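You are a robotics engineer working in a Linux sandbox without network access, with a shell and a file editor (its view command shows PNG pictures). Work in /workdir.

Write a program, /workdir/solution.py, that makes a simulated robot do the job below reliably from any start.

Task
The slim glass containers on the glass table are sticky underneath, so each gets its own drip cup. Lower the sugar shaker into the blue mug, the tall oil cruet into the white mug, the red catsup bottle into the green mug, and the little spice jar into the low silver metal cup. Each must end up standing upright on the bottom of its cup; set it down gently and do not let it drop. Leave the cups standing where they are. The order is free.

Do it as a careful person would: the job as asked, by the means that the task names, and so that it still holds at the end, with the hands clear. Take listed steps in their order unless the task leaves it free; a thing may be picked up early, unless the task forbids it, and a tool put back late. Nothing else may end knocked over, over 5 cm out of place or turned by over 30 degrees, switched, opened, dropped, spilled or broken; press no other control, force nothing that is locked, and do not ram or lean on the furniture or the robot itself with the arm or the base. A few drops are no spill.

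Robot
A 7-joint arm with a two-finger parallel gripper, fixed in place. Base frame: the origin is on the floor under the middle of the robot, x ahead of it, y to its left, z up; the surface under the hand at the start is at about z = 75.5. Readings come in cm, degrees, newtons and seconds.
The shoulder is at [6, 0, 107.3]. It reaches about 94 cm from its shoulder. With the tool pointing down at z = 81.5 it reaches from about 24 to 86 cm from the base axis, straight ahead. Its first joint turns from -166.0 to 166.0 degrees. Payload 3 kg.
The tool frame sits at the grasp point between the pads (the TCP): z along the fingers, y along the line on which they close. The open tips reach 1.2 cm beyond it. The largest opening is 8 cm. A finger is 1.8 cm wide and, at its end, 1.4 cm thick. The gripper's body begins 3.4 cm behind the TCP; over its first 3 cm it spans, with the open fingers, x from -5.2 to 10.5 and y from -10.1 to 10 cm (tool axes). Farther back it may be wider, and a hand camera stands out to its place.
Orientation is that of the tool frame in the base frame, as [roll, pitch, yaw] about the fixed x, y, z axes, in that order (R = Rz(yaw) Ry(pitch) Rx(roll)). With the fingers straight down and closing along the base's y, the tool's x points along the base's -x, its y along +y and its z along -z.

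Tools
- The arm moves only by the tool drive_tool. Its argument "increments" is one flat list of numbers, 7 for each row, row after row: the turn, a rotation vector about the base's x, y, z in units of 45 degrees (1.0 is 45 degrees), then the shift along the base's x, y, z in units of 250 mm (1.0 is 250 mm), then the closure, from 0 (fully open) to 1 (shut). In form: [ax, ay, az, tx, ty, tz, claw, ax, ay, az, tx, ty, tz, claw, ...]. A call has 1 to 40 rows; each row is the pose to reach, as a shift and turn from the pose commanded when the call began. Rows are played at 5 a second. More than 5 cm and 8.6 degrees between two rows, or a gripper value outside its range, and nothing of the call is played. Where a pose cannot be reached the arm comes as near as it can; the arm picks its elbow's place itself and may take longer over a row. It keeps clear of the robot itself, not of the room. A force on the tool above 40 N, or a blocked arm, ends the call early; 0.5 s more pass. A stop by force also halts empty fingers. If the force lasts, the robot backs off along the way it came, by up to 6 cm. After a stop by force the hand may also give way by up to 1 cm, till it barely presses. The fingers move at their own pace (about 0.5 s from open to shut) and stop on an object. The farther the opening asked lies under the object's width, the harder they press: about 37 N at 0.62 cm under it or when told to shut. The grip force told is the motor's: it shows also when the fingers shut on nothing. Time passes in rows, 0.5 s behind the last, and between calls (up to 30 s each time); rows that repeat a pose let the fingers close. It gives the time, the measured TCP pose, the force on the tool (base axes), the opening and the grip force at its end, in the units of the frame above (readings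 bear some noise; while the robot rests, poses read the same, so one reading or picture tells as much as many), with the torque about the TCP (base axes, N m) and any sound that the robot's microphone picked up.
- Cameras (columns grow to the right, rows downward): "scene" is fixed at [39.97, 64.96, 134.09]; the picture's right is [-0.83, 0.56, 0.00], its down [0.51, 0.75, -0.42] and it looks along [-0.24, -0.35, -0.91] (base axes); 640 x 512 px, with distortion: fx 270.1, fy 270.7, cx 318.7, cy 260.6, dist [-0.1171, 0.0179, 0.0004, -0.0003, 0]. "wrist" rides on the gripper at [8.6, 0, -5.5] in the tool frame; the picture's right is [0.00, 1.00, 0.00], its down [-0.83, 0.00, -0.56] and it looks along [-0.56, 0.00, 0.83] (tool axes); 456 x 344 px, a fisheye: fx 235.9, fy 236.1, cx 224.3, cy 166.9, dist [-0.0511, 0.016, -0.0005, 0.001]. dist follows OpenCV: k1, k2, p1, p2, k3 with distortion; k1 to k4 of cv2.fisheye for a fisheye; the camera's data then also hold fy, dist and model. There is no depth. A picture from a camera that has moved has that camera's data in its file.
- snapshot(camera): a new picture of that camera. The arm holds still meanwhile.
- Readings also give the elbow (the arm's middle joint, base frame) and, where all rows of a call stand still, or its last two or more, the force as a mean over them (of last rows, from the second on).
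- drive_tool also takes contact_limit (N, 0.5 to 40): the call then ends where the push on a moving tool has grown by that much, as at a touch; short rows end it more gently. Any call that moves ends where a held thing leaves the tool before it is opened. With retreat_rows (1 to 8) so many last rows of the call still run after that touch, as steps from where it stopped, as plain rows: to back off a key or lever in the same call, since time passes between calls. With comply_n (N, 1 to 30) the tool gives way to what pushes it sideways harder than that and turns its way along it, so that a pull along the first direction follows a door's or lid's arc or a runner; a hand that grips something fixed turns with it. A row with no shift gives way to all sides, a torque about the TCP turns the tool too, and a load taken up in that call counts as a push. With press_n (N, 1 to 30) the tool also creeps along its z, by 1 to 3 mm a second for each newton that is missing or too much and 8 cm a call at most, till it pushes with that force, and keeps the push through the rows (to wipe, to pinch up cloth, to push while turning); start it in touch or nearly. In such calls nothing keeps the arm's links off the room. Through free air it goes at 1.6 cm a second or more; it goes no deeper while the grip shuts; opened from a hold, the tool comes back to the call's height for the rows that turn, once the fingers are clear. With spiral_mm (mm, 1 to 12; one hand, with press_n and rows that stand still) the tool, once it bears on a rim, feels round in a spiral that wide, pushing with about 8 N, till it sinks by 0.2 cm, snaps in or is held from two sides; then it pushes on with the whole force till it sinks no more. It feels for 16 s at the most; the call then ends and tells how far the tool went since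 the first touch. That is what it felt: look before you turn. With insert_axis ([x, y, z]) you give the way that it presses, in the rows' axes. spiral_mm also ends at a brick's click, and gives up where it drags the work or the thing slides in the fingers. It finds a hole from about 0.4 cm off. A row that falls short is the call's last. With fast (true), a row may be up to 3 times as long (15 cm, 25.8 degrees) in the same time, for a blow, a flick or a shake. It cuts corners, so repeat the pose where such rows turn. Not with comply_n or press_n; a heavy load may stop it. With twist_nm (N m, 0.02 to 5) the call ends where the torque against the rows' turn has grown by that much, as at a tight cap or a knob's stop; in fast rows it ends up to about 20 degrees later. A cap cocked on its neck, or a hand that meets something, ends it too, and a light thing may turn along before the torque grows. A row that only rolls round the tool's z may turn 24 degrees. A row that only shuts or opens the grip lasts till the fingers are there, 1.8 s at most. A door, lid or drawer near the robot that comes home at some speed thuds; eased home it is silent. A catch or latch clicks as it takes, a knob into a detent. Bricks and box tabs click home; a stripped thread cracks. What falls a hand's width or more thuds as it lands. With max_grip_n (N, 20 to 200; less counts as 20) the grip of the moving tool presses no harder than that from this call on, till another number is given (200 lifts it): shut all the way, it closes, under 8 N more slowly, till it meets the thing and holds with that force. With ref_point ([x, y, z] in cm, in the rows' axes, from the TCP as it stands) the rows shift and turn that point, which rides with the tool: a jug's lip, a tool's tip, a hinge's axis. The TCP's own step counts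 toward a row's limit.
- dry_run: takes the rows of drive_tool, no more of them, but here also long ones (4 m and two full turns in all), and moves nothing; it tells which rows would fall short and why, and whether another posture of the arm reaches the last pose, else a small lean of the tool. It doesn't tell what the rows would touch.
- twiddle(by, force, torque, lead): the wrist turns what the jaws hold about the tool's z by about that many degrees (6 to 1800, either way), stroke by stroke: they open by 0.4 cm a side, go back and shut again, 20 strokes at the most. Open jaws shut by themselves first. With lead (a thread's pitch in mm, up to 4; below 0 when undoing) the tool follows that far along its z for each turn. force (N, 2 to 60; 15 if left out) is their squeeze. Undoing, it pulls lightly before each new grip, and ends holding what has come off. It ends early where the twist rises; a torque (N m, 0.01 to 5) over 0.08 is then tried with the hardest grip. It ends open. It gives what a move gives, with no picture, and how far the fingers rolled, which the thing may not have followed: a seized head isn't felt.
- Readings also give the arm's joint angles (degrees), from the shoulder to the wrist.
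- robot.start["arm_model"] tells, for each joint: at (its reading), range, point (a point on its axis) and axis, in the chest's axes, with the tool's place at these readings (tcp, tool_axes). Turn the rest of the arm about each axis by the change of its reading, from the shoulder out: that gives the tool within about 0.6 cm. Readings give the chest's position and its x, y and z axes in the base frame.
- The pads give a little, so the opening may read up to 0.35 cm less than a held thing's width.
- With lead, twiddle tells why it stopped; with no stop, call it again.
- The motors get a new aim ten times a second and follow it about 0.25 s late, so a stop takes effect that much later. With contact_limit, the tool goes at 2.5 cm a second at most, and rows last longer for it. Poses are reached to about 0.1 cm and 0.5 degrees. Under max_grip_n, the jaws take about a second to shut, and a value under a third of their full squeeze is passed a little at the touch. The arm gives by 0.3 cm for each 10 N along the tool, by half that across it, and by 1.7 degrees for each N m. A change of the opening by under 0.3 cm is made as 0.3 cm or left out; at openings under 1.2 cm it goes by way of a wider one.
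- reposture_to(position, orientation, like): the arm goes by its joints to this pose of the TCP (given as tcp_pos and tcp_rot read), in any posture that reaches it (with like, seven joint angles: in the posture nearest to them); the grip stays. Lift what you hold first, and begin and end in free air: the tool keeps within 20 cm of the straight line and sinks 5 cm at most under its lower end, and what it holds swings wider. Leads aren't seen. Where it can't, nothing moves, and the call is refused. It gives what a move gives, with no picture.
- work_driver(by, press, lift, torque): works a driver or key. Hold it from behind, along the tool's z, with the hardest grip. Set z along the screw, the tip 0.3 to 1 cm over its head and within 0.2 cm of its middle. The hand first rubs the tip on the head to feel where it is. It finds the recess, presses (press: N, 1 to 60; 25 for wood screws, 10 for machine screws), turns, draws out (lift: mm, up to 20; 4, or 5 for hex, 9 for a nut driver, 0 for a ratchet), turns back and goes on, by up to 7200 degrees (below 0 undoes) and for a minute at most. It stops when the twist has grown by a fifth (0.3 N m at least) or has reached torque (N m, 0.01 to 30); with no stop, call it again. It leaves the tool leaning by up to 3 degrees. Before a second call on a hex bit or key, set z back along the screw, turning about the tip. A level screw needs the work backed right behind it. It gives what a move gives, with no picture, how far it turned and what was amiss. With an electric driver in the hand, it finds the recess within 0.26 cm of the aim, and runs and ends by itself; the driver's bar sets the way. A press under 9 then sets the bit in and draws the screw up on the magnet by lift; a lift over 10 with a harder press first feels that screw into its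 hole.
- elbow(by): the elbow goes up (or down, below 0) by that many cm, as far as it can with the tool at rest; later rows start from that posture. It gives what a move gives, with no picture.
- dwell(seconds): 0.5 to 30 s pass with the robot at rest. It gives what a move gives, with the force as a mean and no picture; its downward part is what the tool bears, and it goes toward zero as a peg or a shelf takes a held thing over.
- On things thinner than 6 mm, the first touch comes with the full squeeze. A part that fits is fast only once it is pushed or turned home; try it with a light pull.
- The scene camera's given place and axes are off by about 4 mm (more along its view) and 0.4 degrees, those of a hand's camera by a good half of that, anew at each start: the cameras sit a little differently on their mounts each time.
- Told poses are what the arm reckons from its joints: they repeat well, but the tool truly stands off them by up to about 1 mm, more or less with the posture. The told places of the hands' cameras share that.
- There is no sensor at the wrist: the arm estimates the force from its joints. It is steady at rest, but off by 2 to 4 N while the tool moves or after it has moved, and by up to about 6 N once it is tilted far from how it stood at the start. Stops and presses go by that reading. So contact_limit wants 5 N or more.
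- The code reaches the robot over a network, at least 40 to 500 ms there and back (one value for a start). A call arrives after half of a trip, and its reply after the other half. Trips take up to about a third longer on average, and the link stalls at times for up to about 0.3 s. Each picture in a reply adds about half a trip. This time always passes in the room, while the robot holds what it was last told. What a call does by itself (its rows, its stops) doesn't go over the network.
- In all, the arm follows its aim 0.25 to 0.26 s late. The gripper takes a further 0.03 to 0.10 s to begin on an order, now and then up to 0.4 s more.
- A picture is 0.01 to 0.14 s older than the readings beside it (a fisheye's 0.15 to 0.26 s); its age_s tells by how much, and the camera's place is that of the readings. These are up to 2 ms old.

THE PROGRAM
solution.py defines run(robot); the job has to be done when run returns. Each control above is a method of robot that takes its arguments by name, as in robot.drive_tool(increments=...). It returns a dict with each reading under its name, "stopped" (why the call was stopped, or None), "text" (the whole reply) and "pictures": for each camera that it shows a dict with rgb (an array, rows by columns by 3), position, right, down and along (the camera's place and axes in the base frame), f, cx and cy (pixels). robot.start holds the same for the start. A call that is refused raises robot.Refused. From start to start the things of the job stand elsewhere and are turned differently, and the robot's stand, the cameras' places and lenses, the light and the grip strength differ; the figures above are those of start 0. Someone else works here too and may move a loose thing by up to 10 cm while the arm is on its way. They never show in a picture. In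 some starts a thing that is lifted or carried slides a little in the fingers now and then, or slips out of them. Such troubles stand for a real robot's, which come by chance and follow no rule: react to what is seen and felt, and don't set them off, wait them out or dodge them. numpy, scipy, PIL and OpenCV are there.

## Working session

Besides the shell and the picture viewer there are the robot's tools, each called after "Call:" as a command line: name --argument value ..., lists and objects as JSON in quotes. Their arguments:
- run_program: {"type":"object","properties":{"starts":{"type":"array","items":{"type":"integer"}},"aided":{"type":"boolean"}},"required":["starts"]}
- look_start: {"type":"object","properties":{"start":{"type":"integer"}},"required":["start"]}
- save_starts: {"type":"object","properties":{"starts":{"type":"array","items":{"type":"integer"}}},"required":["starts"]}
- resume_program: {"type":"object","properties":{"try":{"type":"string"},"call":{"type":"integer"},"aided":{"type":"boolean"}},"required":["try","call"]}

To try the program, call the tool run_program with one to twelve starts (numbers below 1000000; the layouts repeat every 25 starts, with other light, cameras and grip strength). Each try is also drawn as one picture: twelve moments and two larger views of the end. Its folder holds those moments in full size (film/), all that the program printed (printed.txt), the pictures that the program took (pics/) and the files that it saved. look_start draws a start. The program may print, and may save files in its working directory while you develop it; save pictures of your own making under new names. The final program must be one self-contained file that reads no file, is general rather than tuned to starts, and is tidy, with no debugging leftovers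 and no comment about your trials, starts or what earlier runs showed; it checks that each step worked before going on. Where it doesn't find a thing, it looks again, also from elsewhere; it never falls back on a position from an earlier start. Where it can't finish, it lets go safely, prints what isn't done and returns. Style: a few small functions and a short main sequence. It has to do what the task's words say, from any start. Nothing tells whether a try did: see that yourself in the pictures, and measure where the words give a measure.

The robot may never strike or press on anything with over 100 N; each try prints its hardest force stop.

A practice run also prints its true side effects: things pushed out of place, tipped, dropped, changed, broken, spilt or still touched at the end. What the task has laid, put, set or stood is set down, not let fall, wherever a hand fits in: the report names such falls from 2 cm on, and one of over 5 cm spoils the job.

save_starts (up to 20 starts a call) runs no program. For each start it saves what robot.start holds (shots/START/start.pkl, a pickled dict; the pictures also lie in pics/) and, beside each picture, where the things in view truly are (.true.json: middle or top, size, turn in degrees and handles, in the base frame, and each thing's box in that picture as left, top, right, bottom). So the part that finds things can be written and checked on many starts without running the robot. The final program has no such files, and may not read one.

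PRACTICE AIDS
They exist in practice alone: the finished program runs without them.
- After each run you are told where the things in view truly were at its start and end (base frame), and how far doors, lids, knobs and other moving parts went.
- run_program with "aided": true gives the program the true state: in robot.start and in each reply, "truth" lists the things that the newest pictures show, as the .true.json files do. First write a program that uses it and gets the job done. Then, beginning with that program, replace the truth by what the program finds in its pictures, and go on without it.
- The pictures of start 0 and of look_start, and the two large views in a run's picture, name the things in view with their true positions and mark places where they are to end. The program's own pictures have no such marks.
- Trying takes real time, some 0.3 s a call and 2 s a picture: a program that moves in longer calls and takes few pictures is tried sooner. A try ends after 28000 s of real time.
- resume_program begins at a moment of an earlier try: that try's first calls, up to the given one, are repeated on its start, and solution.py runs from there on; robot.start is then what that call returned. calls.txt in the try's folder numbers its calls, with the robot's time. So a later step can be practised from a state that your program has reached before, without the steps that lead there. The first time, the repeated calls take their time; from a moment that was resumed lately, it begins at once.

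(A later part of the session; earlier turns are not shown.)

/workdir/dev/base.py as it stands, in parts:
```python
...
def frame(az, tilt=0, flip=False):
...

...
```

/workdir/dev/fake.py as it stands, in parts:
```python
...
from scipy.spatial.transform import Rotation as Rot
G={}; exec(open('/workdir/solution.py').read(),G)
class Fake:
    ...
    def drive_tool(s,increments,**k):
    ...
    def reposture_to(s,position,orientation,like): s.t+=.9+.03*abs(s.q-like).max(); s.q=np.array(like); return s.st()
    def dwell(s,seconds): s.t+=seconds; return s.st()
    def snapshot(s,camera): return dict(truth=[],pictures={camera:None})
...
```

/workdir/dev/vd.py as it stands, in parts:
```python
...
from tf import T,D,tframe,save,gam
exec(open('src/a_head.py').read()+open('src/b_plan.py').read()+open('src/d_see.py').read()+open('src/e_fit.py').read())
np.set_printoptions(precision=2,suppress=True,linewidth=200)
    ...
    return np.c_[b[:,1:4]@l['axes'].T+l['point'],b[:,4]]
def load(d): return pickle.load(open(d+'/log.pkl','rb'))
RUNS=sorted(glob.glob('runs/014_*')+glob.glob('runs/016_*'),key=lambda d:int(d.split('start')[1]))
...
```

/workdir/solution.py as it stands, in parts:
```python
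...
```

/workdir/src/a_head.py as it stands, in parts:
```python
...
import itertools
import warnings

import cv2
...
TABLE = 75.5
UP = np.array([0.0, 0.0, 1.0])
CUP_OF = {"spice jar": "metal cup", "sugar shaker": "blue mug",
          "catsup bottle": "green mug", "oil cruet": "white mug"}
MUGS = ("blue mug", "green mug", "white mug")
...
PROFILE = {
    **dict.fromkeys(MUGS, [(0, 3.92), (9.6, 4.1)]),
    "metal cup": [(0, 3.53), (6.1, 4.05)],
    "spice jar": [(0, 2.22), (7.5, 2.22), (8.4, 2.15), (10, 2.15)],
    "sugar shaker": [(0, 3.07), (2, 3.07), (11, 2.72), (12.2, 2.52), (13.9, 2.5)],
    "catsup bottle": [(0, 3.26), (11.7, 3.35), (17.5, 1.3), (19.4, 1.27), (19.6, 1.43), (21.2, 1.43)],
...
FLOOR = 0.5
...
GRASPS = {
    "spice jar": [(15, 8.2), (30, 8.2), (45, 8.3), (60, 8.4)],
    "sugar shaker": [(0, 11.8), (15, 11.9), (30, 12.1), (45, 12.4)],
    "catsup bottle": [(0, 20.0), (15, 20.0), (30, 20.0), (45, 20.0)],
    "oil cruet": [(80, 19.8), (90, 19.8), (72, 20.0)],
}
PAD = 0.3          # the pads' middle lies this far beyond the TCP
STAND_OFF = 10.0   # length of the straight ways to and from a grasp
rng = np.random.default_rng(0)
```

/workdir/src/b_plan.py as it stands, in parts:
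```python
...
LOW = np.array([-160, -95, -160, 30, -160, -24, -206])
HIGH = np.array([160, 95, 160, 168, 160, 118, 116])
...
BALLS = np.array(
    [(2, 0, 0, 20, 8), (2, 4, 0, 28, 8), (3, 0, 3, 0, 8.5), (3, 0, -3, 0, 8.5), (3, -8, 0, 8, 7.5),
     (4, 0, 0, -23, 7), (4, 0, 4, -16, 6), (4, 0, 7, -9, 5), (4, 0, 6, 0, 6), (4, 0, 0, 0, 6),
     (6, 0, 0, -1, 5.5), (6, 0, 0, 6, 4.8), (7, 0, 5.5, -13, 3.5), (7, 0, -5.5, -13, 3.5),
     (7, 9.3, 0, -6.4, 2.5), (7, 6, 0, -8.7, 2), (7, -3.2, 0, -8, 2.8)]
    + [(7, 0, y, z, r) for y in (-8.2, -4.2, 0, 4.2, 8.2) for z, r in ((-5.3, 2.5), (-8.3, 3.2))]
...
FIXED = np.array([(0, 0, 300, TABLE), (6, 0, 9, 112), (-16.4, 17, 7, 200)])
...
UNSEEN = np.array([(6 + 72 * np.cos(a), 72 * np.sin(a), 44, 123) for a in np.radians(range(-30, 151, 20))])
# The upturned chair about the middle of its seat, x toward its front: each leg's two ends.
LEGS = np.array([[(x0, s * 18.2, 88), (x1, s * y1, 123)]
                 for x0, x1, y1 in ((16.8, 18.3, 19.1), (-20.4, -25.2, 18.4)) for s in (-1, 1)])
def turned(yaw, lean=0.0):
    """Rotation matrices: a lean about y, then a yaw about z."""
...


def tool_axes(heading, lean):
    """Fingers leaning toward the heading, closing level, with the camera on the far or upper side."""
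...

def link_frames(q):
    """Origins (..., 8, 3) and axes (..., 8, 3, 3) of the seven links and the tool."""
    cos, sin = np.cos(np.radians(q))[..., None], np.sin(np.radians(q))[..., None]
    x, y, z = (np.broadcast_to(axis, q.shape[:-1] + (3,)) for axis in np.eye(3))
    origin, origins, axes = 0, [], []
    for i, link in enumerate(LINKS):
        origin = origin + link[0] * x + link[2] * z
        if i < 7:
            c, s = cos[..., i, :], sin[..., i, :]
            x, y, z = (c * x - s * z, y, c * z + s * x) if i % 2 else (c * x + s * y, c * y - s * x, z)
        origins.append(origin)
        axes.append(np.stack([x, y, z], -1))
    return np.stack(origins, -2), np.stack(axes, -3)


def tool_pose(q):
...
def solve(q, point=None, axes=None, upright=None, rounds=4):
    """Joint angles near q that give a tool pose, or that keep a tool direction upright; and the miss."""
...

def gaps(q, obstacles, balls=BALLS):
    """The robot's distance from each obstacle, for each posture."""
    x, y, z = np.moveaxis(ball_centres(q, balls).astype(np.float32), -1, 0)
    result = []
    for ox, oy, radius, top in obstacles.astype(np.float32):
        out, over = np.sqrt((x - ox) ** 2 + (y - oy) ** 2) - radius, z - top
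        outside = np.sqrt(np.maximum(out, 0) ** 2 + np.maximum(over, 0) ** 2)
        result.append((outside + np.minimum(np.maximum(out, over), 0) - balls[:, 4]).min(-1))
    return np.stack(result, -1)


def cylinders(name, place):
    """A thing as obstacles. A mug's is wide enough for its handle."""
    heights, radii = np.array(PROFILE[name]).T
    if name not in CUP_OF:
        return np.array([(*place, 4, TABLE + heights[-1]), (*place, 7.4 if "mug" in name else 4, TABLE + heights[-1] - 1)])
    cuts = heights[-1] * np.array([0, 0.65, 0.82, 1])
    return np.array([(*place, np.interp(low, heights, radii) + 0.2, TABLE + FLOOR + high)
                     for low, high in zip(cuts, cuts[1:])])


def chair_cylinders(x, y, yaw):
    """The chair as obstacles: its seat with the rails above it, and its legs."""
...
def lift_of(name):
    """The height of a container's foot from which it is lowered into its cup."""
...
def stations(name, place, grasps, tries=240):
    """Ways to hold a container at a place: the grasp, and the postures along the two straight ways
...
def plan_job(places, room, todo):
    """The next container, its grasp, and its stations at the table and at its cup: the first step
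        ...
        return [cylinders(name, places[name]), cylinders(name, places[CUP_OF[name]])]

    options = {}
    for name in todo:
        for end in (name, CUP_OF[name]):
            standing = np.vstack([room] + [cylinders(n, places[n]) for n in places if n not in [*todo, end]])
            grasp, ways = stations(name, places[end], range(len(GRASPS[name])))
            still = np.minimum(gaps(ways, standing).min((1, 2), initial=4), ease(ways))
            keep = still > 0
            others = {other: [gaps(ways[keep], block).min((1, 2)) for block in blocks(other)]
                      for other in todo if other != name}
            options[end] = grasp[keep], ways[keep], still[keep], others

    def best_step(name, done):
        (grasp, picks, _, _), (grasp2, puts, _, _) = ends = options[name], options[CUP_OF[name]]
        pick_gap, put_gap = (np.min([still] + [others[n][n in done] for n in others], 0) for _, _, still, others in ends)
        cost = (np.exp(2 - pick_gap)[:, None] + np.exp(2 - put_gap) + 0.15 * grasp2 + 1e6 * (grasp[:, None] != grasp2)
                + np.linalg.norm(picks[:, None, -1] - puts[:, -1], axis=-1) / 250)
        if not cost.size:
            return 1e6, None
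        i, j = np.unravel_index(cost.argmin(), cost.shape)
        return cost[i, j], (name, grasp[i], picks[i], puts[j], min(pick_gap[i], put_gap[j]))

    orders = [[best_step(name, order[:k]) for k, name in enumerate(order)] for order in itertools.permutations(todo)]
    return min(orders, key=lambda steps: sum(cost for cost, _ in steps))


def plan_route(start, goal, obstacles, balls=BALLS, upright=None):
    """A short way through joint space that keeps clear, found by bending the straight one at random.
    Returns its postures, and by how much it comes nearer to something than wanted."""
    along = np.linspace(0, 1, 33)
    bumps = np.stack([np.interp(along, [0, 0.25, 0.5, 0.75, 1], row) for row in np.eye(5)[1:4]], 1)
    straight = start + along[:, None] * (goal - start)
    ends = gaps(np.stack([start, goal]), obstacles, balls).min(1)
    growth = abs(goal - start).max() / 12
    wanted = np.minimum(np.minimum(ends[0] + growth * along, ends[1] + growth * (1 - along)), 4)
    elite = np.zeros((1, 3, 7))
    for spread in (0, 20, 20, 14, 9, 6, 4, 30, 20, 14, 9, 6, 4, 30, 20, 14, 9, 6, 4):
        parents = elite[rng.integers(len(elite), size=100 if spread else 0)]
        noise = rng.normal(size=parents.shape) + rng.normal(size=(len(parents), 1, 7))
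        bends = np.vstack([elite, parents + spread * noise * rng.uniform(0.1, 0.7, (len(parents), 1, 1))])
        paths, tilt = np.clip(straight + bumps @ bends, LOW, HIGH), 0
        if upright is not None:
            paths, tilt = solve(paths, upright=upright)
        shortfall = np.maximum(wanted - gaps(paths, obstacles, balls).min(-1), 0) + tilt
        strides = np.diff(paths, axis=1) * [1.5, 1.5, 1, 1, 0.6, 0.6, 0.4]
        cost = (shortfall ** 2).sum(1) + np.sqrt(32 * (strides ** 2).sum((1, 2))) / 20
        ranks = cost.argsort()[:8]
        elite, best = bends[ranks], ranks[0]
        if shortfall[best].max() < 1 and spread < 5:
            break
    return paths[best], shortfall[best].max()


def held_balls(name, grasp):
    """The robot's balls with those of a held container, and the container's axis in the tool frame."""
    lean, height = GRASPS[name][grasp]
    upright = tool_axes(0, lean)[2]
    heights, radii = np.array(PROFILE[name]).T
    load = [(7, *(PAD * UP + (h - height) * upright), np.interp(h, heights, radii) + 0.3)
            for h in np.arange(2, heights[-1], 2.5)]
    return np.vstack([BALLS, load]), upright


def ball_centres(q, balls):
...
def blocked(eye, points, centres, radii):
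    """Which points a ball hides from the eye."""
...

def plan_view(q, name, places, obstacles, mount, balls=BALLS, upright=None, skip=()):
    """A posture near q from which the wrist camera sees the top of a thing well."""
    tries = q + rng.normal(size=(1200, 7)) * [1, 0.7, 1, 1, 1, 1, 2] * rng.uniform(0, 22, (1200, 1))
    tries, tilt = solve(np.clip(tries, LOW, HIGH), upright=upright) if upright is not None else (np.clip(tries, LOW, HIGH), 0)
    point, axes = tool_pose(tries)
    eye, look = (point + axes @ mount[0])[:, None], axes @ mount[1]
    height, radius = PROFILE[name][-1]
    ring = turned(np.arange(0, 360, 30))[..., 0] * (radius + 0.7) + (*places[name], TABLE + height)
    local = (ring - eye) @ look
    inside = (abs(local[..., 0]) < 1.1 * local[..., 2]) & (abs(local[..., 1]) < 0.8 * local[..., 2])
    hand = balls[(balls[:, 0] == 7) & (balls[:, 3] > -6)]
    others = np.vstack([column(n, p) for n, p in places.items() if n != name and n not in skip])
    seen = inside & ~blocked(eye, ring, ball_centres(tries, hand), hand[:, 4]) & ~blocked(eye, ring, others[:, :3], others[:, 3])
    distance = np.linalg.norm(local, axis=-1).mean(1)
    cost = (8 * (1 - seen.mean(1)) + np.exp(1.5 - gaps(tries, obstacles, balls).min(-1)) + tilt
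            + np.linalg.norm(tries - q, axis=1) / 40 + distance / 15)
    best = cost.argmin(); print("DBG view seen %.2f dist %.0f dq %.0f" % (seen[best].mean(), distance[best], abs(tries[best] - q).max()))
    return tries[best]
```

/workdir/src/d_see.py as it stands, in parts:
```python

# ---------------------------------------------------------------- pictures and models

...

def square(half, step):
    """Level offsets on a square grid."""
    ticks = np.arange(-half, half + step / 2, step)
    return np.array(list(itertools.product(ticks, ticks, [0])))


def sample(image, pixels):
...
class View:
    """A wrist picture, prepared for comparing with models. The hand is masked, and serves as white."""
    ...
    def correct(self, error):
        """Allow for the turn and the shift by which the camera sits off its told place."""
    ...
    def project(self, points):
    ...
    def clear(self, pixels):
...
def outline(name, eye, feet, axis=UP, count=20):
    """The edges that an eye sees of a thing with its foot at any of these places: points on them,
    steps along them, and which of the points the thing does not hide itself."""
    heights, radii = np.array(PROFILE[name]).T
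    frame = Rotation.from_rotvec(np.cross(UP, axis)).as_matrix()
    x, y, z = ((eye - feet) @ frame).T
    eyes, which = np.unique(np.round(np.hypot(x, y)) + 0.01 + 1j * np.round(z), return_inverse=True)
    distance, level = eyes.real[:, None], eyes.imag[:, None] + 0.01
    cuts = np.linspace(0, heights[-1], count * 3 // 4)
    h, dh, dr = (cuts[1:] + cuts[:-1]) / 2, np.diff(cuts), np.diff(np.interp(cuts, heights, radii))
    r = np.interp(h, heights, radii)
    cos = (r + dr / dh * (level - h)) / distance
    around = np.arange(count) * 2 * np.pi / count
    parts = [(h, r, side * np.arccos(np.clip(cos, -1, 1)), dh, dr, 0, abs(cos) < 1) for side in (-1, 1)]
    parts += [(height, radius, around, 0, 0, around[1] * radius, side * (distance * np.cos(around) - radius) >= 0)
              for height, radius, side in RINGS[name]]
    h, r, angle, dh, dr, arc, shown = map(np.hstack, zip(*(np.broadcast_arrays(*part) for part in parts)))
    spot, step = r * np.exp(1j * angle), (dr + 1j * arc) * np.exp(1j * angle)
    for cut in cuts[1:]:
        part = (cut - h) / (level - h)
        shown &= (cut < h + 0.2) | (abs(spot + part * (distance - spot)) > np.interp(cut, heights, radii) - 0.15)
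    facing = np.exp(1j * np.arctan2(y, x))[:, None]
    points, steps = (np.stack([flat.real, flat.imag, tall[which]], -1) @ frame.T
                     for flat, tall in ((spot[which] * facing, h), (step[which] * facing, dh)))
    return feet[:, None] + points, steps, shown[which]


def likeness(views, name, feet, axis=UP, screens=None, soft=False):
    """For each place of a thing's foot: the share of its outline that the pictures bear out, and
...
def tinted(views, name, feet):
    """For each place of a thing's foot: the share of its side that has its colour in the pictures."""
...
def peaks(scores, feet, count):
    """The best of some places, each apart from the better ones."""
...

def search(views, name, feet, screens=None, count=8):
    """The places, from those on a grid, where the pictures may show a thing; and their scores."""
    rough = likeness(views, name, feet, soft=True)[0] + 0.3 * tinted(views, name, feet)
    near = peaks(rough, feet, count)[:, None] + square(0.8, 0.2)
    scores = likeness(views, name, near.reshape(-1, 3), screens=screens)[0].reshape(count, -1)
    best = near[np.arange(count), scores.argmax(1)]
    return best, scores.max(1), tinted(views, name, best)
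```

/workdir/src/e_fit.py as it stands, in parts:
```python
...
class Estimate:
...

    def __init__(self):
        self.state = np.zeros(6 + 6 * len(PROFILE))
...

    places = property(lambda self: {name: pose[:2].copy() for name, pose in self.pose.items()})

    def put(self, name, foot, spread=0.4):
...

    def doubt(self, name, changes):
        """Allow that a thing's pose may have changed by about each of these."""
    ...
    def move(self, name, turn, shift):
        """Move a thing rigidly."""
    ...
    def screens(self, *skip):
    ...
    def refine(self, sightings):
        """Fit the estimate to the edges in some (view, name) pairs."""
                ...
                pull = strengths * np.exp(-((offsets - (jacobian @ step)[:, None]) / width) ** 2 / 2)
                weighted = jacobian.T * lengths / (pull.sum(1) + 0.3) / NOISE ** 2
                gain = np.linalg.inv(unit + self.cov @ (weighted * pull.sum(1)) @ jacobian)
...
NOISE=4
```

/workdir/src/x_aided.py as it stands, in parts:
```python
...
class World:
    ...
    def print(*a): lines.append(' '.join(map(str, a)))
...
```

```bash
cd /workdir; python - <<'EOF'
s=open('src/b_plan.py').read()
s=s.replace('''        return np.array([(*place, 4, TABLE + heights[-1]), (*place, 7.4 if "mug" in name else 4, TABLE + heights[-1] - 1)])''',
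'''        return np.array([(*place, radii[-1], TABLE + heights[-1]),
                         (*place, 7.4 if name in MUGS else radii[-1], TABLE + heights[-1] - 1)])''')
s=s.replace("np.interp(low, heights, radii) + 0.2,","np.interp(low, heights, radii) + 0.15,")
# planning of the job
s=s.replace('''    orders = [[best_step(name, order[:k]) for k, name in enumerate(order)] for order in itertools.permutations(todo)]
    return min(orders, key=lambda steps: sum(cost for cost, _ in steps))
''','''    orders = [[best_step(name, order[:k]) for k, name in enumerate(order)] for order in itertools.permutations(todo)]
    best = min(orders, key=lambda steps: steps[0][0] / 100 + sum(cost for cost, _ in steps))
    if DEV: print("DBG plan", [(s[0][:3], GRASPS[s[0]][s[1]][0], round(float(s[4]), 1)) if s else None for _, s in best])
    cost, step = best[0]
    if cost > 25:
        raise Setback("no container can be reached freely")
    return step[:4]
''')
a=s.index('def plan_route'); b=s.index('def held_balls')
s=s[:a]+'''def plan_route(start, goal, obstacles, balls, upright):
    """Postures along a short way that keeps clear, found by bending the straight one at random."""
    along = np.linspace(0, 1, 33)[:, None]
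    bumps = np.maximum(1 - abs(4 * along - [1, 2, 3]), 0)
    straight = start + along * (goal - start)
    ends = gaps(np.stack([start, goal]), obstacles, balls)
    growth = abs(goal - start).max() / 12
    wanted = np.minimum(np.minimum(ends[0] + growth * along, ends[1] + growth * (1 - along)), 4)
    needed = np.minimum(ends.min(0) - 0.4, wanted).clip(max=1.5)
    elite = np.zeros((1, 3, 7))
    for spread in (0, 20, 20, 14, 9, 6, 4) + (30, 20, 14, 9, 6, 4) * 5:
        parents = elite[rng.integers(len(elite), size=100 if spread else 0)]
        noise = rng.normal(size=parents.shape) + rng.normal(size=(len(parents), 1, 7))
        bends = np.vstack([elite, parents + spread * noise * rng.uniform(0.1, 0.7, (len(parents), 1, 1))])
        paths, tilt = keep_upright(straight + bumps @ bends, upright)
        room = gaps(paths, obstacles, balls)
        shortfall = (wanted - room).max(-1, initial=0) + 3 * (needed - room).max(-1, initial=0) + tilt
        strides = np.diff(paths, axis=1) * [1.5, 1.5, 1, 1, 0.6, 0.6, 0.4]
        cost = (shortfall ** 2).sum(1) + np.sqrt(32 * (strides ** 2).sum((1, 2))) / 20
        ranks = cost.argsort()[:8]
        elite, best = bends[ranks], ranks[0]
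        if spread < 5 and shortfall[best].max() < (2 if spread else 1) and (room[best] > needed).all():
            if DEV: print("DBG route short %.1f len %.0f" % (shortfall[best].max(), abs(np.diff(paths[best], axis=0)).max(1).sum()))
            return paths[best]
    if DEV: print("DBG route short %.1f failed %.1f" % (shortfall[best].max(), (needed - room[best]).max()))
    raise Setback("there is no free way")


'''+s[b:]
s=s.replace('''def gaps(q, obstacles''','''def keep_upright(q, upright):
    """Postures near q, within the joints' limits, that keep a load (if any) upright; and the miss."""
    q = np.clip(q, LOW, HIGH)
    return (q, 0) if upright is None else solve(q, upright=upright)


def gaps(q, obstacles''')
a=s.index('def plan_view')
s=s[:a]+'''def plan_view(q, ring, screens, mount, obstacles, balls, upright):
    """A posture near q from which the wrist camera sees a ring of points well."""
    jolts = rng.normal(size=(1200, 7)) * [1, 0.7, 1, 1, 1, 1, 2] * rng.uniform(0, 22, (1200, 1))
    tries, tilt = keep_upright(q + jolts, upright)
    point, axes = tool_pose(tries)
    eye = (point + axes @ mount[0])[:, None]
    local = (ring - eye) @ axes @ mount[1]
    hand = balls[(balls[:, 0] == 7) & (balls[:, 3] > -6)]
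    seen = ((abs(local[..., :2]) < local[..., 2:] * [1.1, 0.8]).all(-1)
            & ~blocked(eye, ring, ball_centres(tries, hand), hand[:, 4])
            & ~blocked(eye, ring, screens[:, :3], screens[:, 3]))
    room = gaps(np.stack([tries, (tries + q) / 2]), obstacles, balls).min((0, 2))
    cost = (8 * (1 - seen.mean(1)) + np.exp(1.5 - room) + tilt
            + np.linalg.norm(tries - q, axis=1) / 40 + np.linalg.norm(local, axis=-1).mean(1) / 15)
    return tries[cost.argmin()]


def survey_postures(shift):
    """High postures that look at the table from near the robot's foot and then from farther out."""
    stops = [(azimuth, 34, 3, 0) for azimuth in (85, 58, 31, 4)] + [(azimuth, 64, 20, 180) for azimuth in (10, 45, 80)]
    for azimuth, radius, lean, spin in stops:
        azimuth += shift
        point = turned(azimuth) @ (radius, 0, HIGH_UP) + (6, 0, 0)
        seed = np.array([azimuth, -30, 0, 110, 0, 80, -spin])
        yield solve(seed, point, tool_axes(azimuth, lean) @ turned(180 - spin), rounds=20)[0]
'''
open('src/b_plan.py','w').write(s)
s=open('src/a_head.py').read()
s=s.replace("rng = np","HIGH_UP = 129.0    # a height of the tool that clears everything\nDEV = False\nrng = np").replace("import warnings\n","")
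s+='''

class Setback(Exception):
    """A step did not go as planned."""
'''
open('src/a_head.py','w').write(s)
s=open('src/d_see.py').read()
a=s.index('def search')
s=s[:a]+'''def search(views, name, feet, count=8):
    """The likeliest of some places for a thing, as (score, foot)."""
    rough = likeness(views, name, feet, soft=True)[0] + 0.3 * tinted(views, name, feet)
    near = peaks(rough, feet, count)[:, None] + square(0.8, 0.2)
    scores = likeness(views, name, near.reshape(-1, 3))[0].reshape(count, -1)
    best = near[np.arange(count), scores.argmax(1)]
    return zip(scores.max(1) * (tinted(views, name, best) + 0.25), best)


def find_chair(views):
    """The place and turn of the upturned chair, from its pale seat and then its dark legs; or None."""
    def brightness(view, points):
        pixels = view.project(points)
        return sample(view.colour, pixels)[..., 1:].sum(-1), view.clear(pixels) + 1e-4

    grid = square(110, 1).reshape(221, 221, 3).swapaxes(0, 1) + (40, 40, SEAT)
    values, weights = np.moveaxis([brightness(view, grid) for view in views], 1, 0)
    ground, patch, matches = np.average(values, 0, weights), grid[46:95, 46:95], []
    for yaw in range(0, 180, 2):
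        beyond = (abs(patch @ turned(yaw))[..., :2] - (16, 17.75)).max(-1)
        seat = np.interp(beyond, [-0.5, 0.5, 2.5, 3.5], [0.6, 1, 1, 0]).astype(np.float32)
        _, score, _, (u, v) = cv2.minMaxLoc(cv2.matchTemplate(ground, seat, cv2.TM_CCOEFF_NORMED))
        matches.append((score, *grid[v + 24, u + 24, :2], yaw))
    score, *rough = max(matches)
    if score < 0.55:
        return None
    poses = np.vstack([rough + square(3, 0.5) + (0, 0, turn + flip) for turn in range(-3, 4) for flip in (0, 180)])
    legs = np.linspace(LEGS[:, 0], LEGS[:, 1], 12).reshape(-1, 3)
    points = legs @ turned(poses[:, 2]).swapaxes(1, 2) + poses[:, None] * (1, 1, 0)
    darkness = 0
    for view in views:
        aside = np.cross(points - view.eye, UP)
        aside *= 1.6 / np.linalg.norm(aside, axis=-1, keepdims=True)
        (left, _), (middle, clear), (right, _) = (brightness(view, points + side * aside) for side in (-1, 0, 1))
        darkness += (np.clip(np.minimum(left, right) - middle, -0.2, 0.4) * clear).sum(1)
    return poses[darkness.argmax()]
'''
open('src/d_see.py','w').write(s)
s=open('src/b_plan.py').read()
s=s.replace("# The upturned chair about","SEAT = 80.7\n# The upturned chair about")
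open('src/b_plan.py','w').write(s)
s=open('src/e_fit.py').read()
s=s.replace(" / NOISE ** 2"," / 20").replace("NOISE=4\n","")
s=s.replace("    places = property(lambda self: {name: pose[:2].copy() for name, pose in self.pose.items()})\n","    places = property(lambda self: {name: pose[:2].copy() for name, pose in self.pose.items() if pose.any()})\n")
open('src/e_fit.py','w').write(s)
EOF
cat > src/c_arm.py <<'EOF'


# ---------------------------------------------------------------- moving

class Arm:
    """The robot and its last readings."""

    def __init__(self, robot):
        self.robot, self.state, self.claw = robot, robot.start, 0.0

    q = property(lambda self: np.array(self.state["joint angles"], float))
    point = property(lambda self: np.array(self.state["tcp_pos"], float))
    axes = property(lambda self: Rotation.from_euler("xyz", self.state["tcp_rot"], degrees=True).as_matrix())

    def drive(self, shifts, turns, **options):
        """Play rows of shifts and rotation vectors. False if something stopped the tool."""
        rows = np.column_stack([turns / 45, shifts / 25, np.full(len(shifts), self.claw)])
        self.state = self.robot.drive_tool(increments=rows.ravel().tolist(), **options)
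        return not self.state["stopped"]

    def line(self, point, axes=None, stride=2.0, **options):
        """Drive the tool straight to a pose."""
        turn = Rotation.from_matrix((self.axes if axes is None else axes) @ self.axes.T).as_rotvec(degrees=True)
        shift = point - self.point
        rows = min(int(max(np.linalg.norm(shift) / stride, np.linalg.norm(turn) / 4)) + 1, 40)
        parts = np.arange(1, rows + 1)[:, None] / rows
        return self.drive(parts * shift, parts * turn, **options)

    def grip(self, claw):
        self.claw = claw
        self.drive(np.zeros((3, 3)), np.zeros((3, 3)))

    def glide(self, q):
        """Drive the tool as it would go to a nearby posture, easing in and out."""
        parts = (1 - np.cos(np.linspace(0, np.pi, int(abs(q - self.q).max() / 2.5) + 6)[:, None])) / 2
        points, axes = tool_pose(self.q + parts * (q - self.q))
        self.drive(points[1:] - points[0], Rotation.from_matrix(axes[1:] @ axes[0].T).as_rotvec(degrees=True))

    def hop(self, q, slack):
        """Go to a nearby posture: gliding if that leaves the elbow within slack of its place, else by the joints."""
        point, axes = tool_pose(q)
        drift = link_frames(solve(self.q, point, axes, rounds=8)[0])[0] - link_frames(q)[0]
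        if np.linalg.norm(drift, axis=-1).max() < slack:
            self.glide(q)
        else:
            try:
                self.state = self.robot.reposture_to(position=point.tolist(), orientation=angles_of(axes), like=q.tolist())
            except self.robot.Refused:
                self.glide(q)
        if self.state["stopped"]:
            raise Setback(f"the arm was stopped: {self.state['stopped']}")

    def travel(self, goal, obstacles, balls=BALLS, upright=None):
        """Go to a posture by a free way, in short hops."""
        path, last = plan_route(self.q, goal, obstacles, balls, upright), 0
        for i in range(1, len(path)):
            ahead = path[last:i + 2]
            bent = abs(ahead - np.linspace(ahead[0], ahead[-1], len(ahead))).max() > 2
            if i == len(path) - 1 or bent or abs(ahead[-1] - ahead[0]).max() > 50:
                self.hop(path[i], slack=0 if upright is None else 3)
                last = i
EOF
python - <<'EOF'
s=open('src/b_plan.py').read()
s=s.replace('''def link_frames(q):''','''def angles_of(axes):
    """Roll, pitch and yaw of a rotation matrix, sound also at a pitch of 90 degrees."""
    yaw = np.degrees(np.arctan2(axes[1, 0], axes[0, 0]))
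    rest = turned(yaw).T @ axes
    roll, pitch = np.degrees(np.arctan2([-rest[1, 2], -rest[2, 0]], [rest[1, 1], rest[0, 0]]))
    return [float(roll), float(pitch), float(yaw)]


def link_frames(q):''')
open('src/b_plan.py','w').write(s)
EOF
cat > src/f_scene.py <<'EOF'


# ---------------------------------------------------------------- keeping track of the table

class Scene(Estimate):
    """What stands where, what is held, and what is done."""

    def __init__(self, arm):
        super().__init__()
        self.arm, self.room, self.chair = arm, np.vstack([FIXED, UNSEEN]), None
        self.lost, self.done, self.stale = set(PROFILE), set(), True
        self.held = self.carrier = None
        self.load = BALLS, None
        view = View(arm.state["pictures"]["wrist"], [])
        self.mount = (view.eye - arm.point) @ arm.axes, arm.axes.T @ view.axes

    def obstacles(self, *skip):
        """The room and the things in it; one that has gone from its place may be anywhere near it."""
        return np.vstack([self.room] + [cylinders(name, place) + (0, 0, 10 * (name in self.lost), 0)
                                        for name, place in self.places.items() if name not in (self.held, *skip)])

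    def lose(self, name):
        self.lost.add(name)
        self.stale = True

    def travel(self, goal):
        self.arm.travel(goal, self.obstacles(), *self.load)

    def snap(self):
        arm = self.arm
        arm.state = arm.robot.dwell(seconds=0.5)
        hand = BALLS[(BALLS[:, 0] == 7) & (BALLS[:, 3] > -6)]
        hand[:, 2] -= (hand[:, 3] > -3) * np.sign(hand[:, 2]) * (8 - arm.state["opening"]) / 2
        hand[:, 1:4] = hand[:, 1:4] @ arm.axes.T + arm.point
        view = View(arm.robot.snapshot(camera="wrist")["pictures"]["wrist"], hand[:, 1:])
        view.correct(self.state[:6])
        return view

    def survey(self):
        """Find everything from above. Where something is not found, look again from other places."""
        views = []
        for shift in (0, -13):
            for q in survey_postures(shift):
                self.travel(q)
                views.append(self.snap())
            if self.chair is None:
                self.chair = find_chair(views)
            if self.chair is not None:
                self.room = np.vstack([FIXED, chair_cylinders(*self.chair)])
                self.find_things(views)
            if not self.lost:
                break
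        self.stale = False

    def find_things(self, views):
        """Give each thing its likeliest place that no other has; a container may also be in its cup."""
        feet = square(100, 1)
        reach, azimuth = np.hypot(*feet.T[:2]), np.degrees(np.arctan2(feet[:, 1], feet[:, 0]))
        feet = feet[(abs(reach - 60) < 40) & (abs(azimuth - 45) < 70)] + (6, 0, TABLE)
        found = {}
        options = [(score, name, foot) for name in PROFILE for score, foot in search(views, name, feet)]
        for score, name, foot in sorted(options, key=lambda option: -option[0]):
            apart = all(np.linalg.norm(foot - found[other]) > PROFILE[name][0][1] + PROFILE[other][0][1] - 0.5
                        for other in found if other != CUP_OF.get(name) and name != CUP_OF.get(other))
            if name not in found and apart and score > 0.09:
                found[name] = foot
                self.put(name, foot)
                if DEV: print("DBG found", name, foot[:2], "%.2f" % score)
        self.done = set()
        for name, cup in CUP_OF.items():
            if cup in found:
                feet = found[cup] + FLOOR * UP + square(PROFILE[cup][0][1] - PROFILE[name][0][1], 0.2)
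                scores, _ = likeness(views, name, feet, screens=self.screens(name))
                if DEV: print("DBG in cup", name, "%.2f" % scores.max())
                if scores.max() > 0.3:
                    self.put(name, feet[scores.argmax()])
                    self.done.add(name)
        self.lost = set(PROFILE) - set(found) - self.done
        if found:
            self.refine([(view, name) for view in views for name in PROFILE if name not in self.lost])

    def grasp(self, name, grasp):
        """Take note that the pads have centred a container and hold it."""
        self.held, self.carrier, self.load = name, (self.arm.point, self.arm.axes), held_balls(name, grasp)
        across = np.outer(self.arm.axes[:, 1], self.arm.axes[:, 1])
        self.move(name, np.eye(3) - across, across @ self.arm.point)

    def release(self):
        self.held, self.load = None, (BALLS, None)

    def holds(self):
        """Whether a container is in the fingers; its pose is moved along with them."""
        if self.held:
            turn = self.arm.axes @ self.carrier[1].T
            self.move(self.held, turn, self.arm.point - turn @ self.carrier[0])
            self.carrier = self.arm.point, self.arm.axes
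            if self.arm.state["opening"] < 1.5:
                self.lose(self.held)
                self.release()
        return self.held is not None

    def shifts(self, name):
        """Allow for small changes in a thing's pose, and give the larger shifts that are worth trying."""
        if name != self.held:
            self.doubt(name, 0.05 * np.eye(6)[:2])
            return square(0.6, 0.2)
        lever, axis, across = self.pose[name][:3] - self.arm.point, self.pose[name][3:], self.arm.axes[:, 1]
        aside = np.cross(across, axis)
        swings = [np.radians(angle) * np.cross(hinge, [lever, axis]).ravel() for angle, hinge in ((0.7, across), (0.2, aside))]
        self.doubt(name, np.array([*swings, [*(0.3 * axis), 0, 0, 0], [*(0.05 * aside), 0, 0, 0]]))
        return np.arange(-3, 0.45, 0.1)[:, None] * axis

    def look(self, *wanted):
        """Check in a new picture that things are where they were, and refine their poses."""
        view, seen = self.snap(), []
        self.holds()
        for name in [name for name in PROFILE if name not in self.lost and name not in self.done]:
            pose, shifts = self.pose[name], self.shifts(name)
            scores, lengths = likeness([view], name, pose[:3] + shifts, pose[3:], self.screens(name))
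            best = (scores - 0.1 * np.linalg.norm(shifts, axis=1)).argmax()
            if DEV and (name in wanted or name == self.held or (lengths.min() > 200 and scores[best] < 0.4)): print("DBG see", name, "%.2f %.0f" % (scores[best], lengths[best]), shifts[best])
            if scores[best] > CONFIRMED[name]:
                seen.append(name)
                if name in (self.held, *wanted) and np.linalg.norm(shifts[best]) > 0.35:
                    pose[:3] += shifts[best]
                    self.doubt(name, np.r_[shifts[best], 0, 0, 0][None])
            elif name != self.held and (name in wanted or lengths.min() > 200):
                self.lose(name)
        if seen:
            self.refine([(view, name) for name in seen])
        if self.stale:
            raise Setback(f"not where it was: {', '.join(sorted(self.lost))}")

    def inspect(self, q, cup, *others):
        """Look at a cup from a posture near q that shows its rim."""
        height, radius = PROFILE[cup][-1]
        ring = self.pose[cup][:3] + turned(np.arange(0, 360, 30)) @ (radius + 0.7, 0, height)
        self.travel(plan_view(q, ring, self.screens(cup, self.held, *others), self.mount, self.obstacles(), *self.load))
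        self.look(cup, *others)
EOF
cat > src/g_job.py <<'EOF'


# ---------------------------------------------------------------- the job

def back_off(arm, distance=STAND_OFF):
    """Open the fingers and draw them back along themselves."""
    arm.grip(0)
    arm.line(arm.point - distance * arm.axes[:, 2])


def take(arm, scene, name, grasp, station):
    """Go to a container, looking at it on the way, grip it and lift it."""
    scene.travel(station[0])
    axes, height = tool_pose(station[0])[1], GRASPS[name][grasp][1]
    start = arm.point
    try:
        for short, options in ((5, {}), (0, {"stride": 0.5, "contact_limit": 8})):
            scene.look(name)
            goal = scene.pose[name][:3] + height * UP - (PAD + short) * axes[:, 2]
            if not arm.line(goal, axes, **options) or np.linalg.norm(arm.point - goal) > 0.5:
                raise Setback(f"the fingers did not get to the {name}")
        arm.grip(1)
        if abs(arm.state["opening"] - 2 * np.interp(height, *np.transpose(PROFILE[name]))) > 0.9:
            raise Setback(f"the fingers did not close on the {name}")
    except Setback:
        scene.lose(name)
        back_off(arm, np.linalg.norm(arm.point - start))
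        raise
    scene.grasp(name, grasp)
    if not arm.line(arm.point + lift_of(name) * UP) or not scene.holds():
        raise Setback(f"the {name} did not come up")


def foot_to(arm, scene, place, height, stride):
    """Bring the held container's foot to a height over a place. False if it touches something first."""
    if not scene.holds():
        raise Setback("the container has slipped out")
    goal = arm.point + (*place, TABLE + height) - scene.pose[scene.held][:3]
    return arm.line(goal, stride=stride, contact_limit=6)


def set_down(arm, scene, place):
    """Lower the held container till it touches. Let go if it then stands; if not, raise it again."""
    name = scene.held
    rim = PROFILE[CUP_OF[name]][-1][0]
    steps = (rim + 0.9, 0.5), (rim + 0.4, 0.5), (rim - 1.2, 0.25), (FLOOR + 1.2, 0.5), (-0.8, 0.15)
    touched = not all(foot_to(arm, scene, place, *step) for step in steps)
    if DEV: scene.holds(); print("DBG touch", touched, scene.pose[name] - (*place, TABLE, *UP), arm.state["ft_force"], arm.state["torque"])
    stands = False
    try:
        scene.look()
        stands = touched and scene.pose[name][2] < TABLE + FLOOR + 1
    finally:
        if stands:
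            scene.release()
            back_off(arm)
        else:
            arm.line(arm.point + (TABLE + rim + 1.5 - scene.pose[name][2]) * UP, stride=1)
    return stands


def deliver(arm, scene, name, station):
    """Carry the held container to its cup, stand it in there, and check that it stands."""
    cup = CUP_OF[name]
    scene.inspect(station[-1], cup)
    scene.travel(station[-1])
    scene.look()
    offsets = [np.zeros(3)] + [turned(angle) @ (size, 0, 0) for size in (0.25, 0.5) for angle in (0, 120, 240, 60, 180, 300)]
    if not any(set_down(arm, scene, scene.places[cup] + offset[:2]) for offset in offsets):
        raise Setback(f"the {name} did not go into the {cup}")
    scene.doubt(name, np.diag([0.1, 0.1, 0.2, 0.02, 0.02, 0]))
    scene.inspect(arm.q, cup, name)
    off = scene.pose[name] - scene.pose[cup]
    if DEV: print("DBG stands", off)
    if np.hypot(*off[:2]) > 2 or off[2] > FLOOR + 1.2 or np.hypot(*off[3:5]) > 0.1:
        scene.lose(name)
        raise Setback(f"the {name} does not stand in the {cup}")
    scene.done.add(name)


def put_back(arm, scene, grasp, station):
    """Stand the held container on the table again."""
    scene.travel(station[-1])


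def transfer(arm, scene, name, grasp, pick, put):
    try:
        take(arm, scene, name, grasp, pick)
        deliver(arm, scene, name, put)
    except Setback:
        if scene.holds():
            put_back(arm, scene, grasp, pick)
        raise


def run(robot):
    arm = Arm(robot)
    scene = Scene(arm)
    arm.line(arm.point * (1, 1, 0) + HIGH_UP * UP, stride=4.5)
    for _ in range(12):
        try:
            if scene.stale:
                scene.survey()
            todo = [name for name, cup in CUP_OF.items() if name not in scene.done and not {name, cup} & scene.lost]
            if not todo:
                break
            known = {name: place for name, place in scene.places.items() if name not in scene.lost}
            transfer(arm, scene, *plan_job(known, scene.obstacles(*known), todo))
        except Setback as setback:
            print(f"Setback: {setback}.")
    for name, cup in CUP_OF.items():
        print(f"The {name} {'stands' if name in scene.done else 'is NOT'} in the {cup}.")
EOF
cat >> src/d_see.py <<'EOF'
EOF
python - <<'EOF'
s=open('src/d_see.py').read()
s=s.replace('''

def square(half''','''# The likeness that confirms a thing's place. The jar's lid is nearly the colour of the table.
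CONFIRMED = {**dict.fromkeys(PROFILE, 0.3), "spice jar": 0.2}


def square(half''',1)
open('src/d_see.py','w').write(s)
EOF
```

```text
(no output)
```

```bash
cd /workdir; python - <<'EOF'
s=open('src/d_see.py').read()
s=s.replace("    x, y, z = ((eye - feet) @ frame).T\n","    x, y, z = ((eye - feet)[:, None] @ frame)[:, 0].T\n").replace("-1) @ frame.T\n","-1) @ frame.swapaxes(-1, -2)\n")
open('src/d_see.py','w').write(s)
s=open('src/b_plan.py').read()
s=s.replace('''        cost = (np.exp(2 - pick_gap)[:, None] + np.exp(2 - put_gap) + 0.15 * grasp2 + 1e6 * (grasp[:, None] != grasp2)
                + np.linalg.norm(picks[:, None, -1] - puts[:, -1], axis=-1) / 250)
''','''        cost = (np.exp(2 - pick_gap)[:, None] + np.exp(2 - put_gap) + 0.15 * grasp2
                + np.linalg.norm(picks[:, None, -1] - puts[:, -1], axis=-1) / 250)
        cost[(grasp[:, None] != grasp2) | (np.minimum(pick_gap[:, None], put_gap) < -0.2)] = 1e6
''').replace("    if cost > 25:\n","    if cost >= 1e6:\n").replace("keep = still > 0\n","keep = still > -0.2\n")
s=s.replace("shortfall[best].max() < (2 if spread else 1)","shortfall[best].max() < (2.5 if spread else 1)")
open('src/b_plan.py','w').write(s)
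s=open('src/f_scene.py').read()
a=s.index('    def grasp('); b=s.index('    def release')
s=s[:a]+'''    def grasp(self, name, grasp, station):
        """Take note that the pads have centred a container and hold it."""
        self.held, self.carrier, self.load = name, (self.arm.point, self.arm.axes), held_balls(name, grasp)
        self.origin = self.places[name], grasp, station
        across = np.outer(self.arm.axes[:, 1], self.arm.axes[:, 1])
        self.move(name, np.eye(3) - across, across @ self.arm.point)

'''+s[b:]
s=s.replace("self.held = self.carrier = None","self.held = self.carrier = self.origin = None")
a=s.index('    def shifts('); b=s.index('    def inspect')
s=s[:a]+'''    def changes(self, name):
        """Allow for small changes in a thing's pose, and give the larger ones that are worth trying."""
        if name != self.held:
            self.doubt(name, 0.05 * np.eye(6)[:2])
            return square(0.6, 0.2) @ np.eye(6)[:3]
        lever, axis, across = self.pose[name][:3] - self.arm.point, self.pose[name][3:], self.arm.axes[:, 1]
        aside = np.cross(across, axis)
        swing, sway = (np.radians(np.cross(hinge, [lever, axis]).ravel()) for hinge in (across, aside))
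        slide, creep = np.array([-axis, aside]) @ np.eye(6)[:3]
        self.doubt(name, np.array([0.7 * swing, 0.2 * sway, 0.3 * slide, 0.05 * creep]))
        return np.array([a * swing + b * slide for a in range(-8, 9) for b in np.arange(-0.4, 3, 0.1)])

    def look(self, *wanted):
        """Check in a new picture that things are where they were, and refine their poses."""
        view, lost, seen = self.snap(), set(self.lost), []
        self.holds()
        for name in [name for name in PROFILE if name not in self.lost and name not in self.done]:
            changes = self.changes(name)
            poses, sizes = self.pose[name] + changes, np.linalg.norm(changes, axis=1)
            scores, lengths = likeness([view], name, poses[:, :3], poses[:, 3:], self.screens(name))
            best = (scores - 0.1 * sizes).argmax()
            if DEV and (name in wanted or name == self.held or (lengths.min() > 200 and scores[best] < 0.4)): print("DBG see", name, "%.2f %.0f" % (scores[best], lengths[best]), changes[best] if sizes[best] > .35 else "")
            if scores[best] > CONFIRMED[name]:
                seen.append((view, name))
                if name in (self.held, *wanted) and sizes[best] > 0.35:
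                    self.pose[name] += changes[best]
                    self.doubt(name, changes[best, None])
            elif name != self.held and (name in wanted or lengths.min() > 200):
                self.lose(name)
        if self.lost - lost:
            raise Setback(f"the {' and the '.join(self.lost - lost)} cannot be seen where expected")
        if seen:
            self.refine(seen)

'''+s[b:]
open('src/f_scene.py','w').write(s)
EOF
cat > src/g_job.py <<'EOF'


# ---------------------------------------------------------------- the job

def back_off(arm, distance=STAND_OFF):
    """Open the fingers and draw them back along themselves."""
    arm.grip(0)
    arm.line(arm.point - distance * arm.axes[:, 2])


def take(arm, scene, name, grasp, station):
    """Go to a container, looking at it on the way, grip it and lift it."""
    scene.travel(station[0])
    start, axes, height = arm.point, tool_pose(station[0])[1], GRASPS[name][grasp][1]
    try:
        for short, options in ((5, {}), (0, {"stride": 0.5, "contact_limit": 8})):
            scene.look(name)
            goal = scene.pose[name][:3] + height * UP - (PAD + short) * axes[:, 2]
            if not arm.line(goal, axes, **options) or np.linalg.norm(arm.point - goal) > 0.5:
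                raise Setback(f"the fingers did not get to the {name}")
        arm.grip(1)
        if abs(arm.state["opening"] - 2 * np.interp(height, *np.transpose(PROFILE[name]))) > 0.9:
            raise Setback(f"the fingers did not close on the {name}")
    except Setback:
        scene.lose(name)
        back_off(arm, np.linalg.norm(arm.point - start))
        raise
    scene.grasp(name, grasp, station)
    if not arm.line(arm.point + lift_of(name) * UP) or not scene.holds():
        raise Setback(f"the {name} did not come up")


def foot_to(arm, scene, place, height, stride, straighten=False):
    """Bring the held container's foot to a height over a place. False if it touches something first."""
    if not scene.holds():
        raise Setback("the container has slipped out")
    foot, axis = np.split(scene.pose[scene.held], 2)
    turn = Rotation.from_rotvec(straighten * np.cross(axis, UP)).as_matrix()
    return arm.line((*place, TABLE + height) + turn @ (arm.point - foot), turn @ arm.axes, stride, contact_limit=6)


def set_down(arm, scene, place):
    """Lower the held container till it touches. Let go if it then stands; if not, raise it again."""
    name, stands = scene.held, False
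    rim, pose = PROFILE[CUP_OF[name]][-1][0], scene.pose[name]
    steps = [(rim + 0.9, 0.5, np.hypot(*pose[3:5]) > 0.015), (rim + 0.4, 0.5), (rim - 1.2, 0.25), (FLOOR + 1.2, 0.5), (-0.8, 0.15)]
    touched = not all(foot_to(arm, scene, place, *step) for step in steps)
    if DEV: scene.holds(); print("DBG touch", touched, pose - (*place, TABLE, *UP), arm.state["ft_force"], arm.state["torque"])
    try:
        scene.look()
        stands = touched and pose[2] < TABLE + FLOOR + 1
    finally:
        if stands:
            scene.release()
            back_off(arm)
        else:
            arm.line(arm.point + (TABLE + rim + 1.5 - pose[2]) * UP, stride=1)
    return stands


def deliver(arm, scene, name, station):
    """Carry the held container to its cup, stand it in there, and check that it stands."""
    cup = CUP_OF[name]
    scene.inspect(station[-1], cup)
    scene.travel(station[-1])
    scene.look()
    aims = [(0, 0)] * 2 + list(itertools.product((0.25, 0.5), (0, 120, 240, 60, 180, 300)))
    if not any(set_down(arm, scene, scene.places[cup] + size * turned(angle)[:2, 0]) for size, angle in aims):
        raise Setback(f"the {name} did not go into the {cup}")
    scene.doubt(name, np.diag([0.1, 0.1, 0.2, 0.02, 0.02, 0]))
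    scene.inspect(arm.q, cup, name)
    off = scene.pose[name] - scene.pose[cup]
    if DEV: print("DBG stands", off)
    if np.hypot(*off[:2]) > 2 or off[2] > FLOOR + 1.2 or np.hypot(*off[3:5]) > 0.1:
        scene.lose(name)
        raise Setback(f"the {name} does not stand in the {cup}")
    scene.done.add(name)


def put_back(arm, scene):
    """Stand the held container on the table again: where it stood, or on a free spot among the things."""
    scene.look()
    name, (origin, grasp, station) = scene.held, scene.origin
    scene.travel(station[-1])
    scene.look()
    if set_down(arm, scene, origin):
        return
    obstacles = scene.obstacles()
    for place in [origin + part * (other - origin) for part in (0.3, 0.5, 0.7) for other in scene.places.values()]:
        if (np.hypot(*(obstacles[1:, :2] - place).T) - obstacles[1:, 2]).min() > 5:
            for station in stations(name, place, [grasp])[1]:
                if gaps(station, obstacles).min() > 1.5:
                    scene.origin = place, grasp, station
    raise Setback(f"the {name} could not be put back there")


def run(robot):
    arm = Arm(robot)
    scene, tries = Scene(arm), dict.fromkeys(CUP_OF, 0)
    arm.line(arm.point * (1, 1, 0) + HIGH_UP * UP, stride=4.5)
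    for rounds_left in range(24, 0, -1):
        try:
            if scene.holds():
                put_back(arm, scene)
            if scene.stale:
                arm.grip(0)
                scene.survey()
            known = {name: place for name, place in scene.places.items() if name not in scene.lost}
            todo = [name for name, cup in CUP_OF.items()
                    if name in known and cup in known and name not in scene.done and tries[name] < 4]
            if not todo or rounds_left < 5:
                break
            name, grasp, pick, put = plan_job(known, scene.obstacles(*known), todo)
            tries[name] += 1
            take(arm, scene, name, grasp, pick)
            deliver(arm, scene, name, put)
        except Setback as setback:
            print(f"Setback: {setback}.")
    for name, cup in CUP_OF.items():
        print(f"The {name} {'stands' if name in scene.done else 'is NOT'} in the {cup}.")
EOF
cat > src/x_dev.py <<'EOF'


import pickle, builtins, time, traceback
DEV = True
np.set_printoptions(precision=2, suppress=True, linewidth=200)
_run, _snap, LOG, LINES, CTX = run, Scene.snap, [], [], {}
def print(*a): LINES.append('%6.1f ' % (CTX['scene'].arm.state['t'] if CTX else 0) + ' '.join(map(str, a)))
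def snap(self):
    import sys
    CTX['scene'] = self; v = _snap(self); a = self.arm; f = sys._getframe(1); tag = []
    while f and f.f_code.co_name != 'run': tag.append(f.f_code.co_name); f = f.f_back
    LOG.append(dict(tag='/'.join(tag[::-1]), pic=v.picture, q=a.q, point=a.point, axes=a.axes, opening=a.state['opening'], held=self.held, state=self.state.copy(), cov=self.cov.copy(), t=a.state['t'], done=set(self.done), lost=set(self.lost)))
    return v
Scene.snap = snap
def run(robot):
    t0 = time.time()
    try:
        _run(HOOK(robot))
        s = CTX['scene']; print('places', {n[:5]: p[:5] for n, p in s.pose.items()}); done = set(s.done)
        if FINAL_SURVEY and not s.held:
            s.survey(); print('resurvey', s.done == done, s.lost)
    except Exception:
        print('CRASH', traceback.format_exc())
    pickle.dump(LOG, open('log.pkl', 'wb')); open('log.txt', 'w').write('\n'.join(LINES))
    builtins.print('\n'.join(l[:600] for l in LINES if any(k in l for k in ('Setback', 'CRASH', 'NOT', 'resurvey', 'EVENT'))), 'touches', sum('DBG touch' in l for l in LINES), 'wall %.0f' % (time.time() - t0))
HOOK = lambda robot: robot
FINAL_SURVEY = True
EOF
cat > build.sh <<'EOF'
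#!/bin/bash
# build.sh            -> clean solution.py ; build.sh dev [extra.py] -> with logging
cd /workdir; P="src/a_head.py src/b_plan.py src/c_arm.py src/d_see.py src/e_fit.py src/f_scene.py src/g_job.py"
if [ "$1" = dev ]; then cat $P src/x_dev.py $2 > solution.py; else cat $P | grep -v "DEV" > solution.py; fi
python -c "import ast;ast.parse(open('solution.py').read())"; wc -l solution.py
EOF
chmod +x build.sh; ./build.sh dev
cat > dev/fake2.py <<'EOF'
# kinematic stand-in with logged survey pictures; afterwards looks only follow the grip
import sys,pickle,glob,numpy as np,os,time
from scipy.spatial.transform import Rotation as Rot
G={}; exec(open('/workdir/solution.py').read(),G); G['FINAL_SURVEY']=False
class Fake:
    class Refused(Exception): pass
    def __init__(s,d):
        n=int(d.split('start')[1]); s.start=pickle.load(open(f'/workdir/shots/{n%25}/start.pkl','rb')); s.q=np.array(s.start['joint angles']); s.t=0; s.o=8
        s.L=[l for l in pickle.load(open(d+'/log.pkl','rb')) if l['tag']=='survey']
    def st(s,stop=None):
        p,R=G['tool_pose'](s.q); return {'t':round(s.t,1),'tcp_pos':list(p),'tcp_rot':G['angles_of'](R),'joint angles':s.q,'stopped':stop,'opening':s.o,'ft_force':0,'torque':0}
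    def drive_tool(s,increments,**k):
        p,R=G['tool_pose'](s.q); sc=G['CTX'].get('scene'); rows=np.reshape(increments,(-1,7)); d=np.diff(np.vstack([0*rows[:1],rows]),axis=0)
        assert len(rows)<=40 and np.linalg.norm(d[:,:3],axis=1).max()*45<8.6 and np.linalg.norm(d[:,3:6],axis=1).max()*25<5,rows
        for r in rows:
            s.q=G['solve'](s.q,p+25*r[3:6],Rot.from_rotvec(r[:3]*45,degrees=True).as_matrix()@R)[0]; s.t+=.2
            if not r[6]: s.o=8
            elif s.o==8: n=min(G['CUP_OF'],key=lambda n:np.hypot(*(sc.places[n]-p[:2]))); s.o=dict(spi=4.4,sug=5.2,cat=2.7,oil=2.7)[n[:3]]
            if sc and sc.held and 'contact_limit' in k and sc.pose[sc.held][2]+25*r[5]<76.2: return s.st('touch')
        s.t+=.7; return s.st()
    def reposture_to(s,position,orientation,like):
        assert abs(Rot.from_euler('xyz',orientation,degrees=True).as_matrix()-G['tool_pose'](np.array(like))[1]).max()<1e-6
        s.t+=.9+.03*abs(s.q-like).max(); s.q=np.array(like); return s.st()
    def dwell(s,seconds): s.t+=seconds; return s.st()
    def snapshot(s,camera): p=G['tool_pose'](s.q)[0]; return dict(pictures={camera:min(s.L,key=lambda l:np.linalg.norm(l['point']-p))['pic']})
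os.chdir('/tmp'); G['CONFIRMED'].update({k:-1 for k in G['CONFIRMED']}); look=G['Scene'].look
def quiet(self,*w):
    self.holds(); st=self.state.copy(); look(self,*w); self.state[:]=st
G['Scene'].look=quiet
for n in sys.argv[1:]:
    G['LINES'].clear(); G['LOG'].clear(); G['CTX'].clear(); f=Fake(glob.glob(f'/workdir/runs/01[46]_start{n}')[0]); G['run'](f)
    print(n,'t %.0f'%f.t,*[l[16:] for l in G['LINES'] if 'DBG plan' in l][:1],' '.join(l.split()[4]+'/'+l.split()[6] for l in G['LINES'] if 'DBG route' in l and (float(l.split()[4])>1 or 'fail' in l)),'incup',[l.split()[-1] for l in G['LINES'] if 'in cup' in l],flush=True)
EOF
python dev/fake2.py 4
```

```text
931 solution.py
 touches 4 wall 22
4 t 198 [('cat', 0, 2.6), ('spi', 30, 0.0), ('oil', 80, 3.9), ('sug', 0, 3.4)]  incup ['0.08', '0.11', '0.14', '0.18']
```

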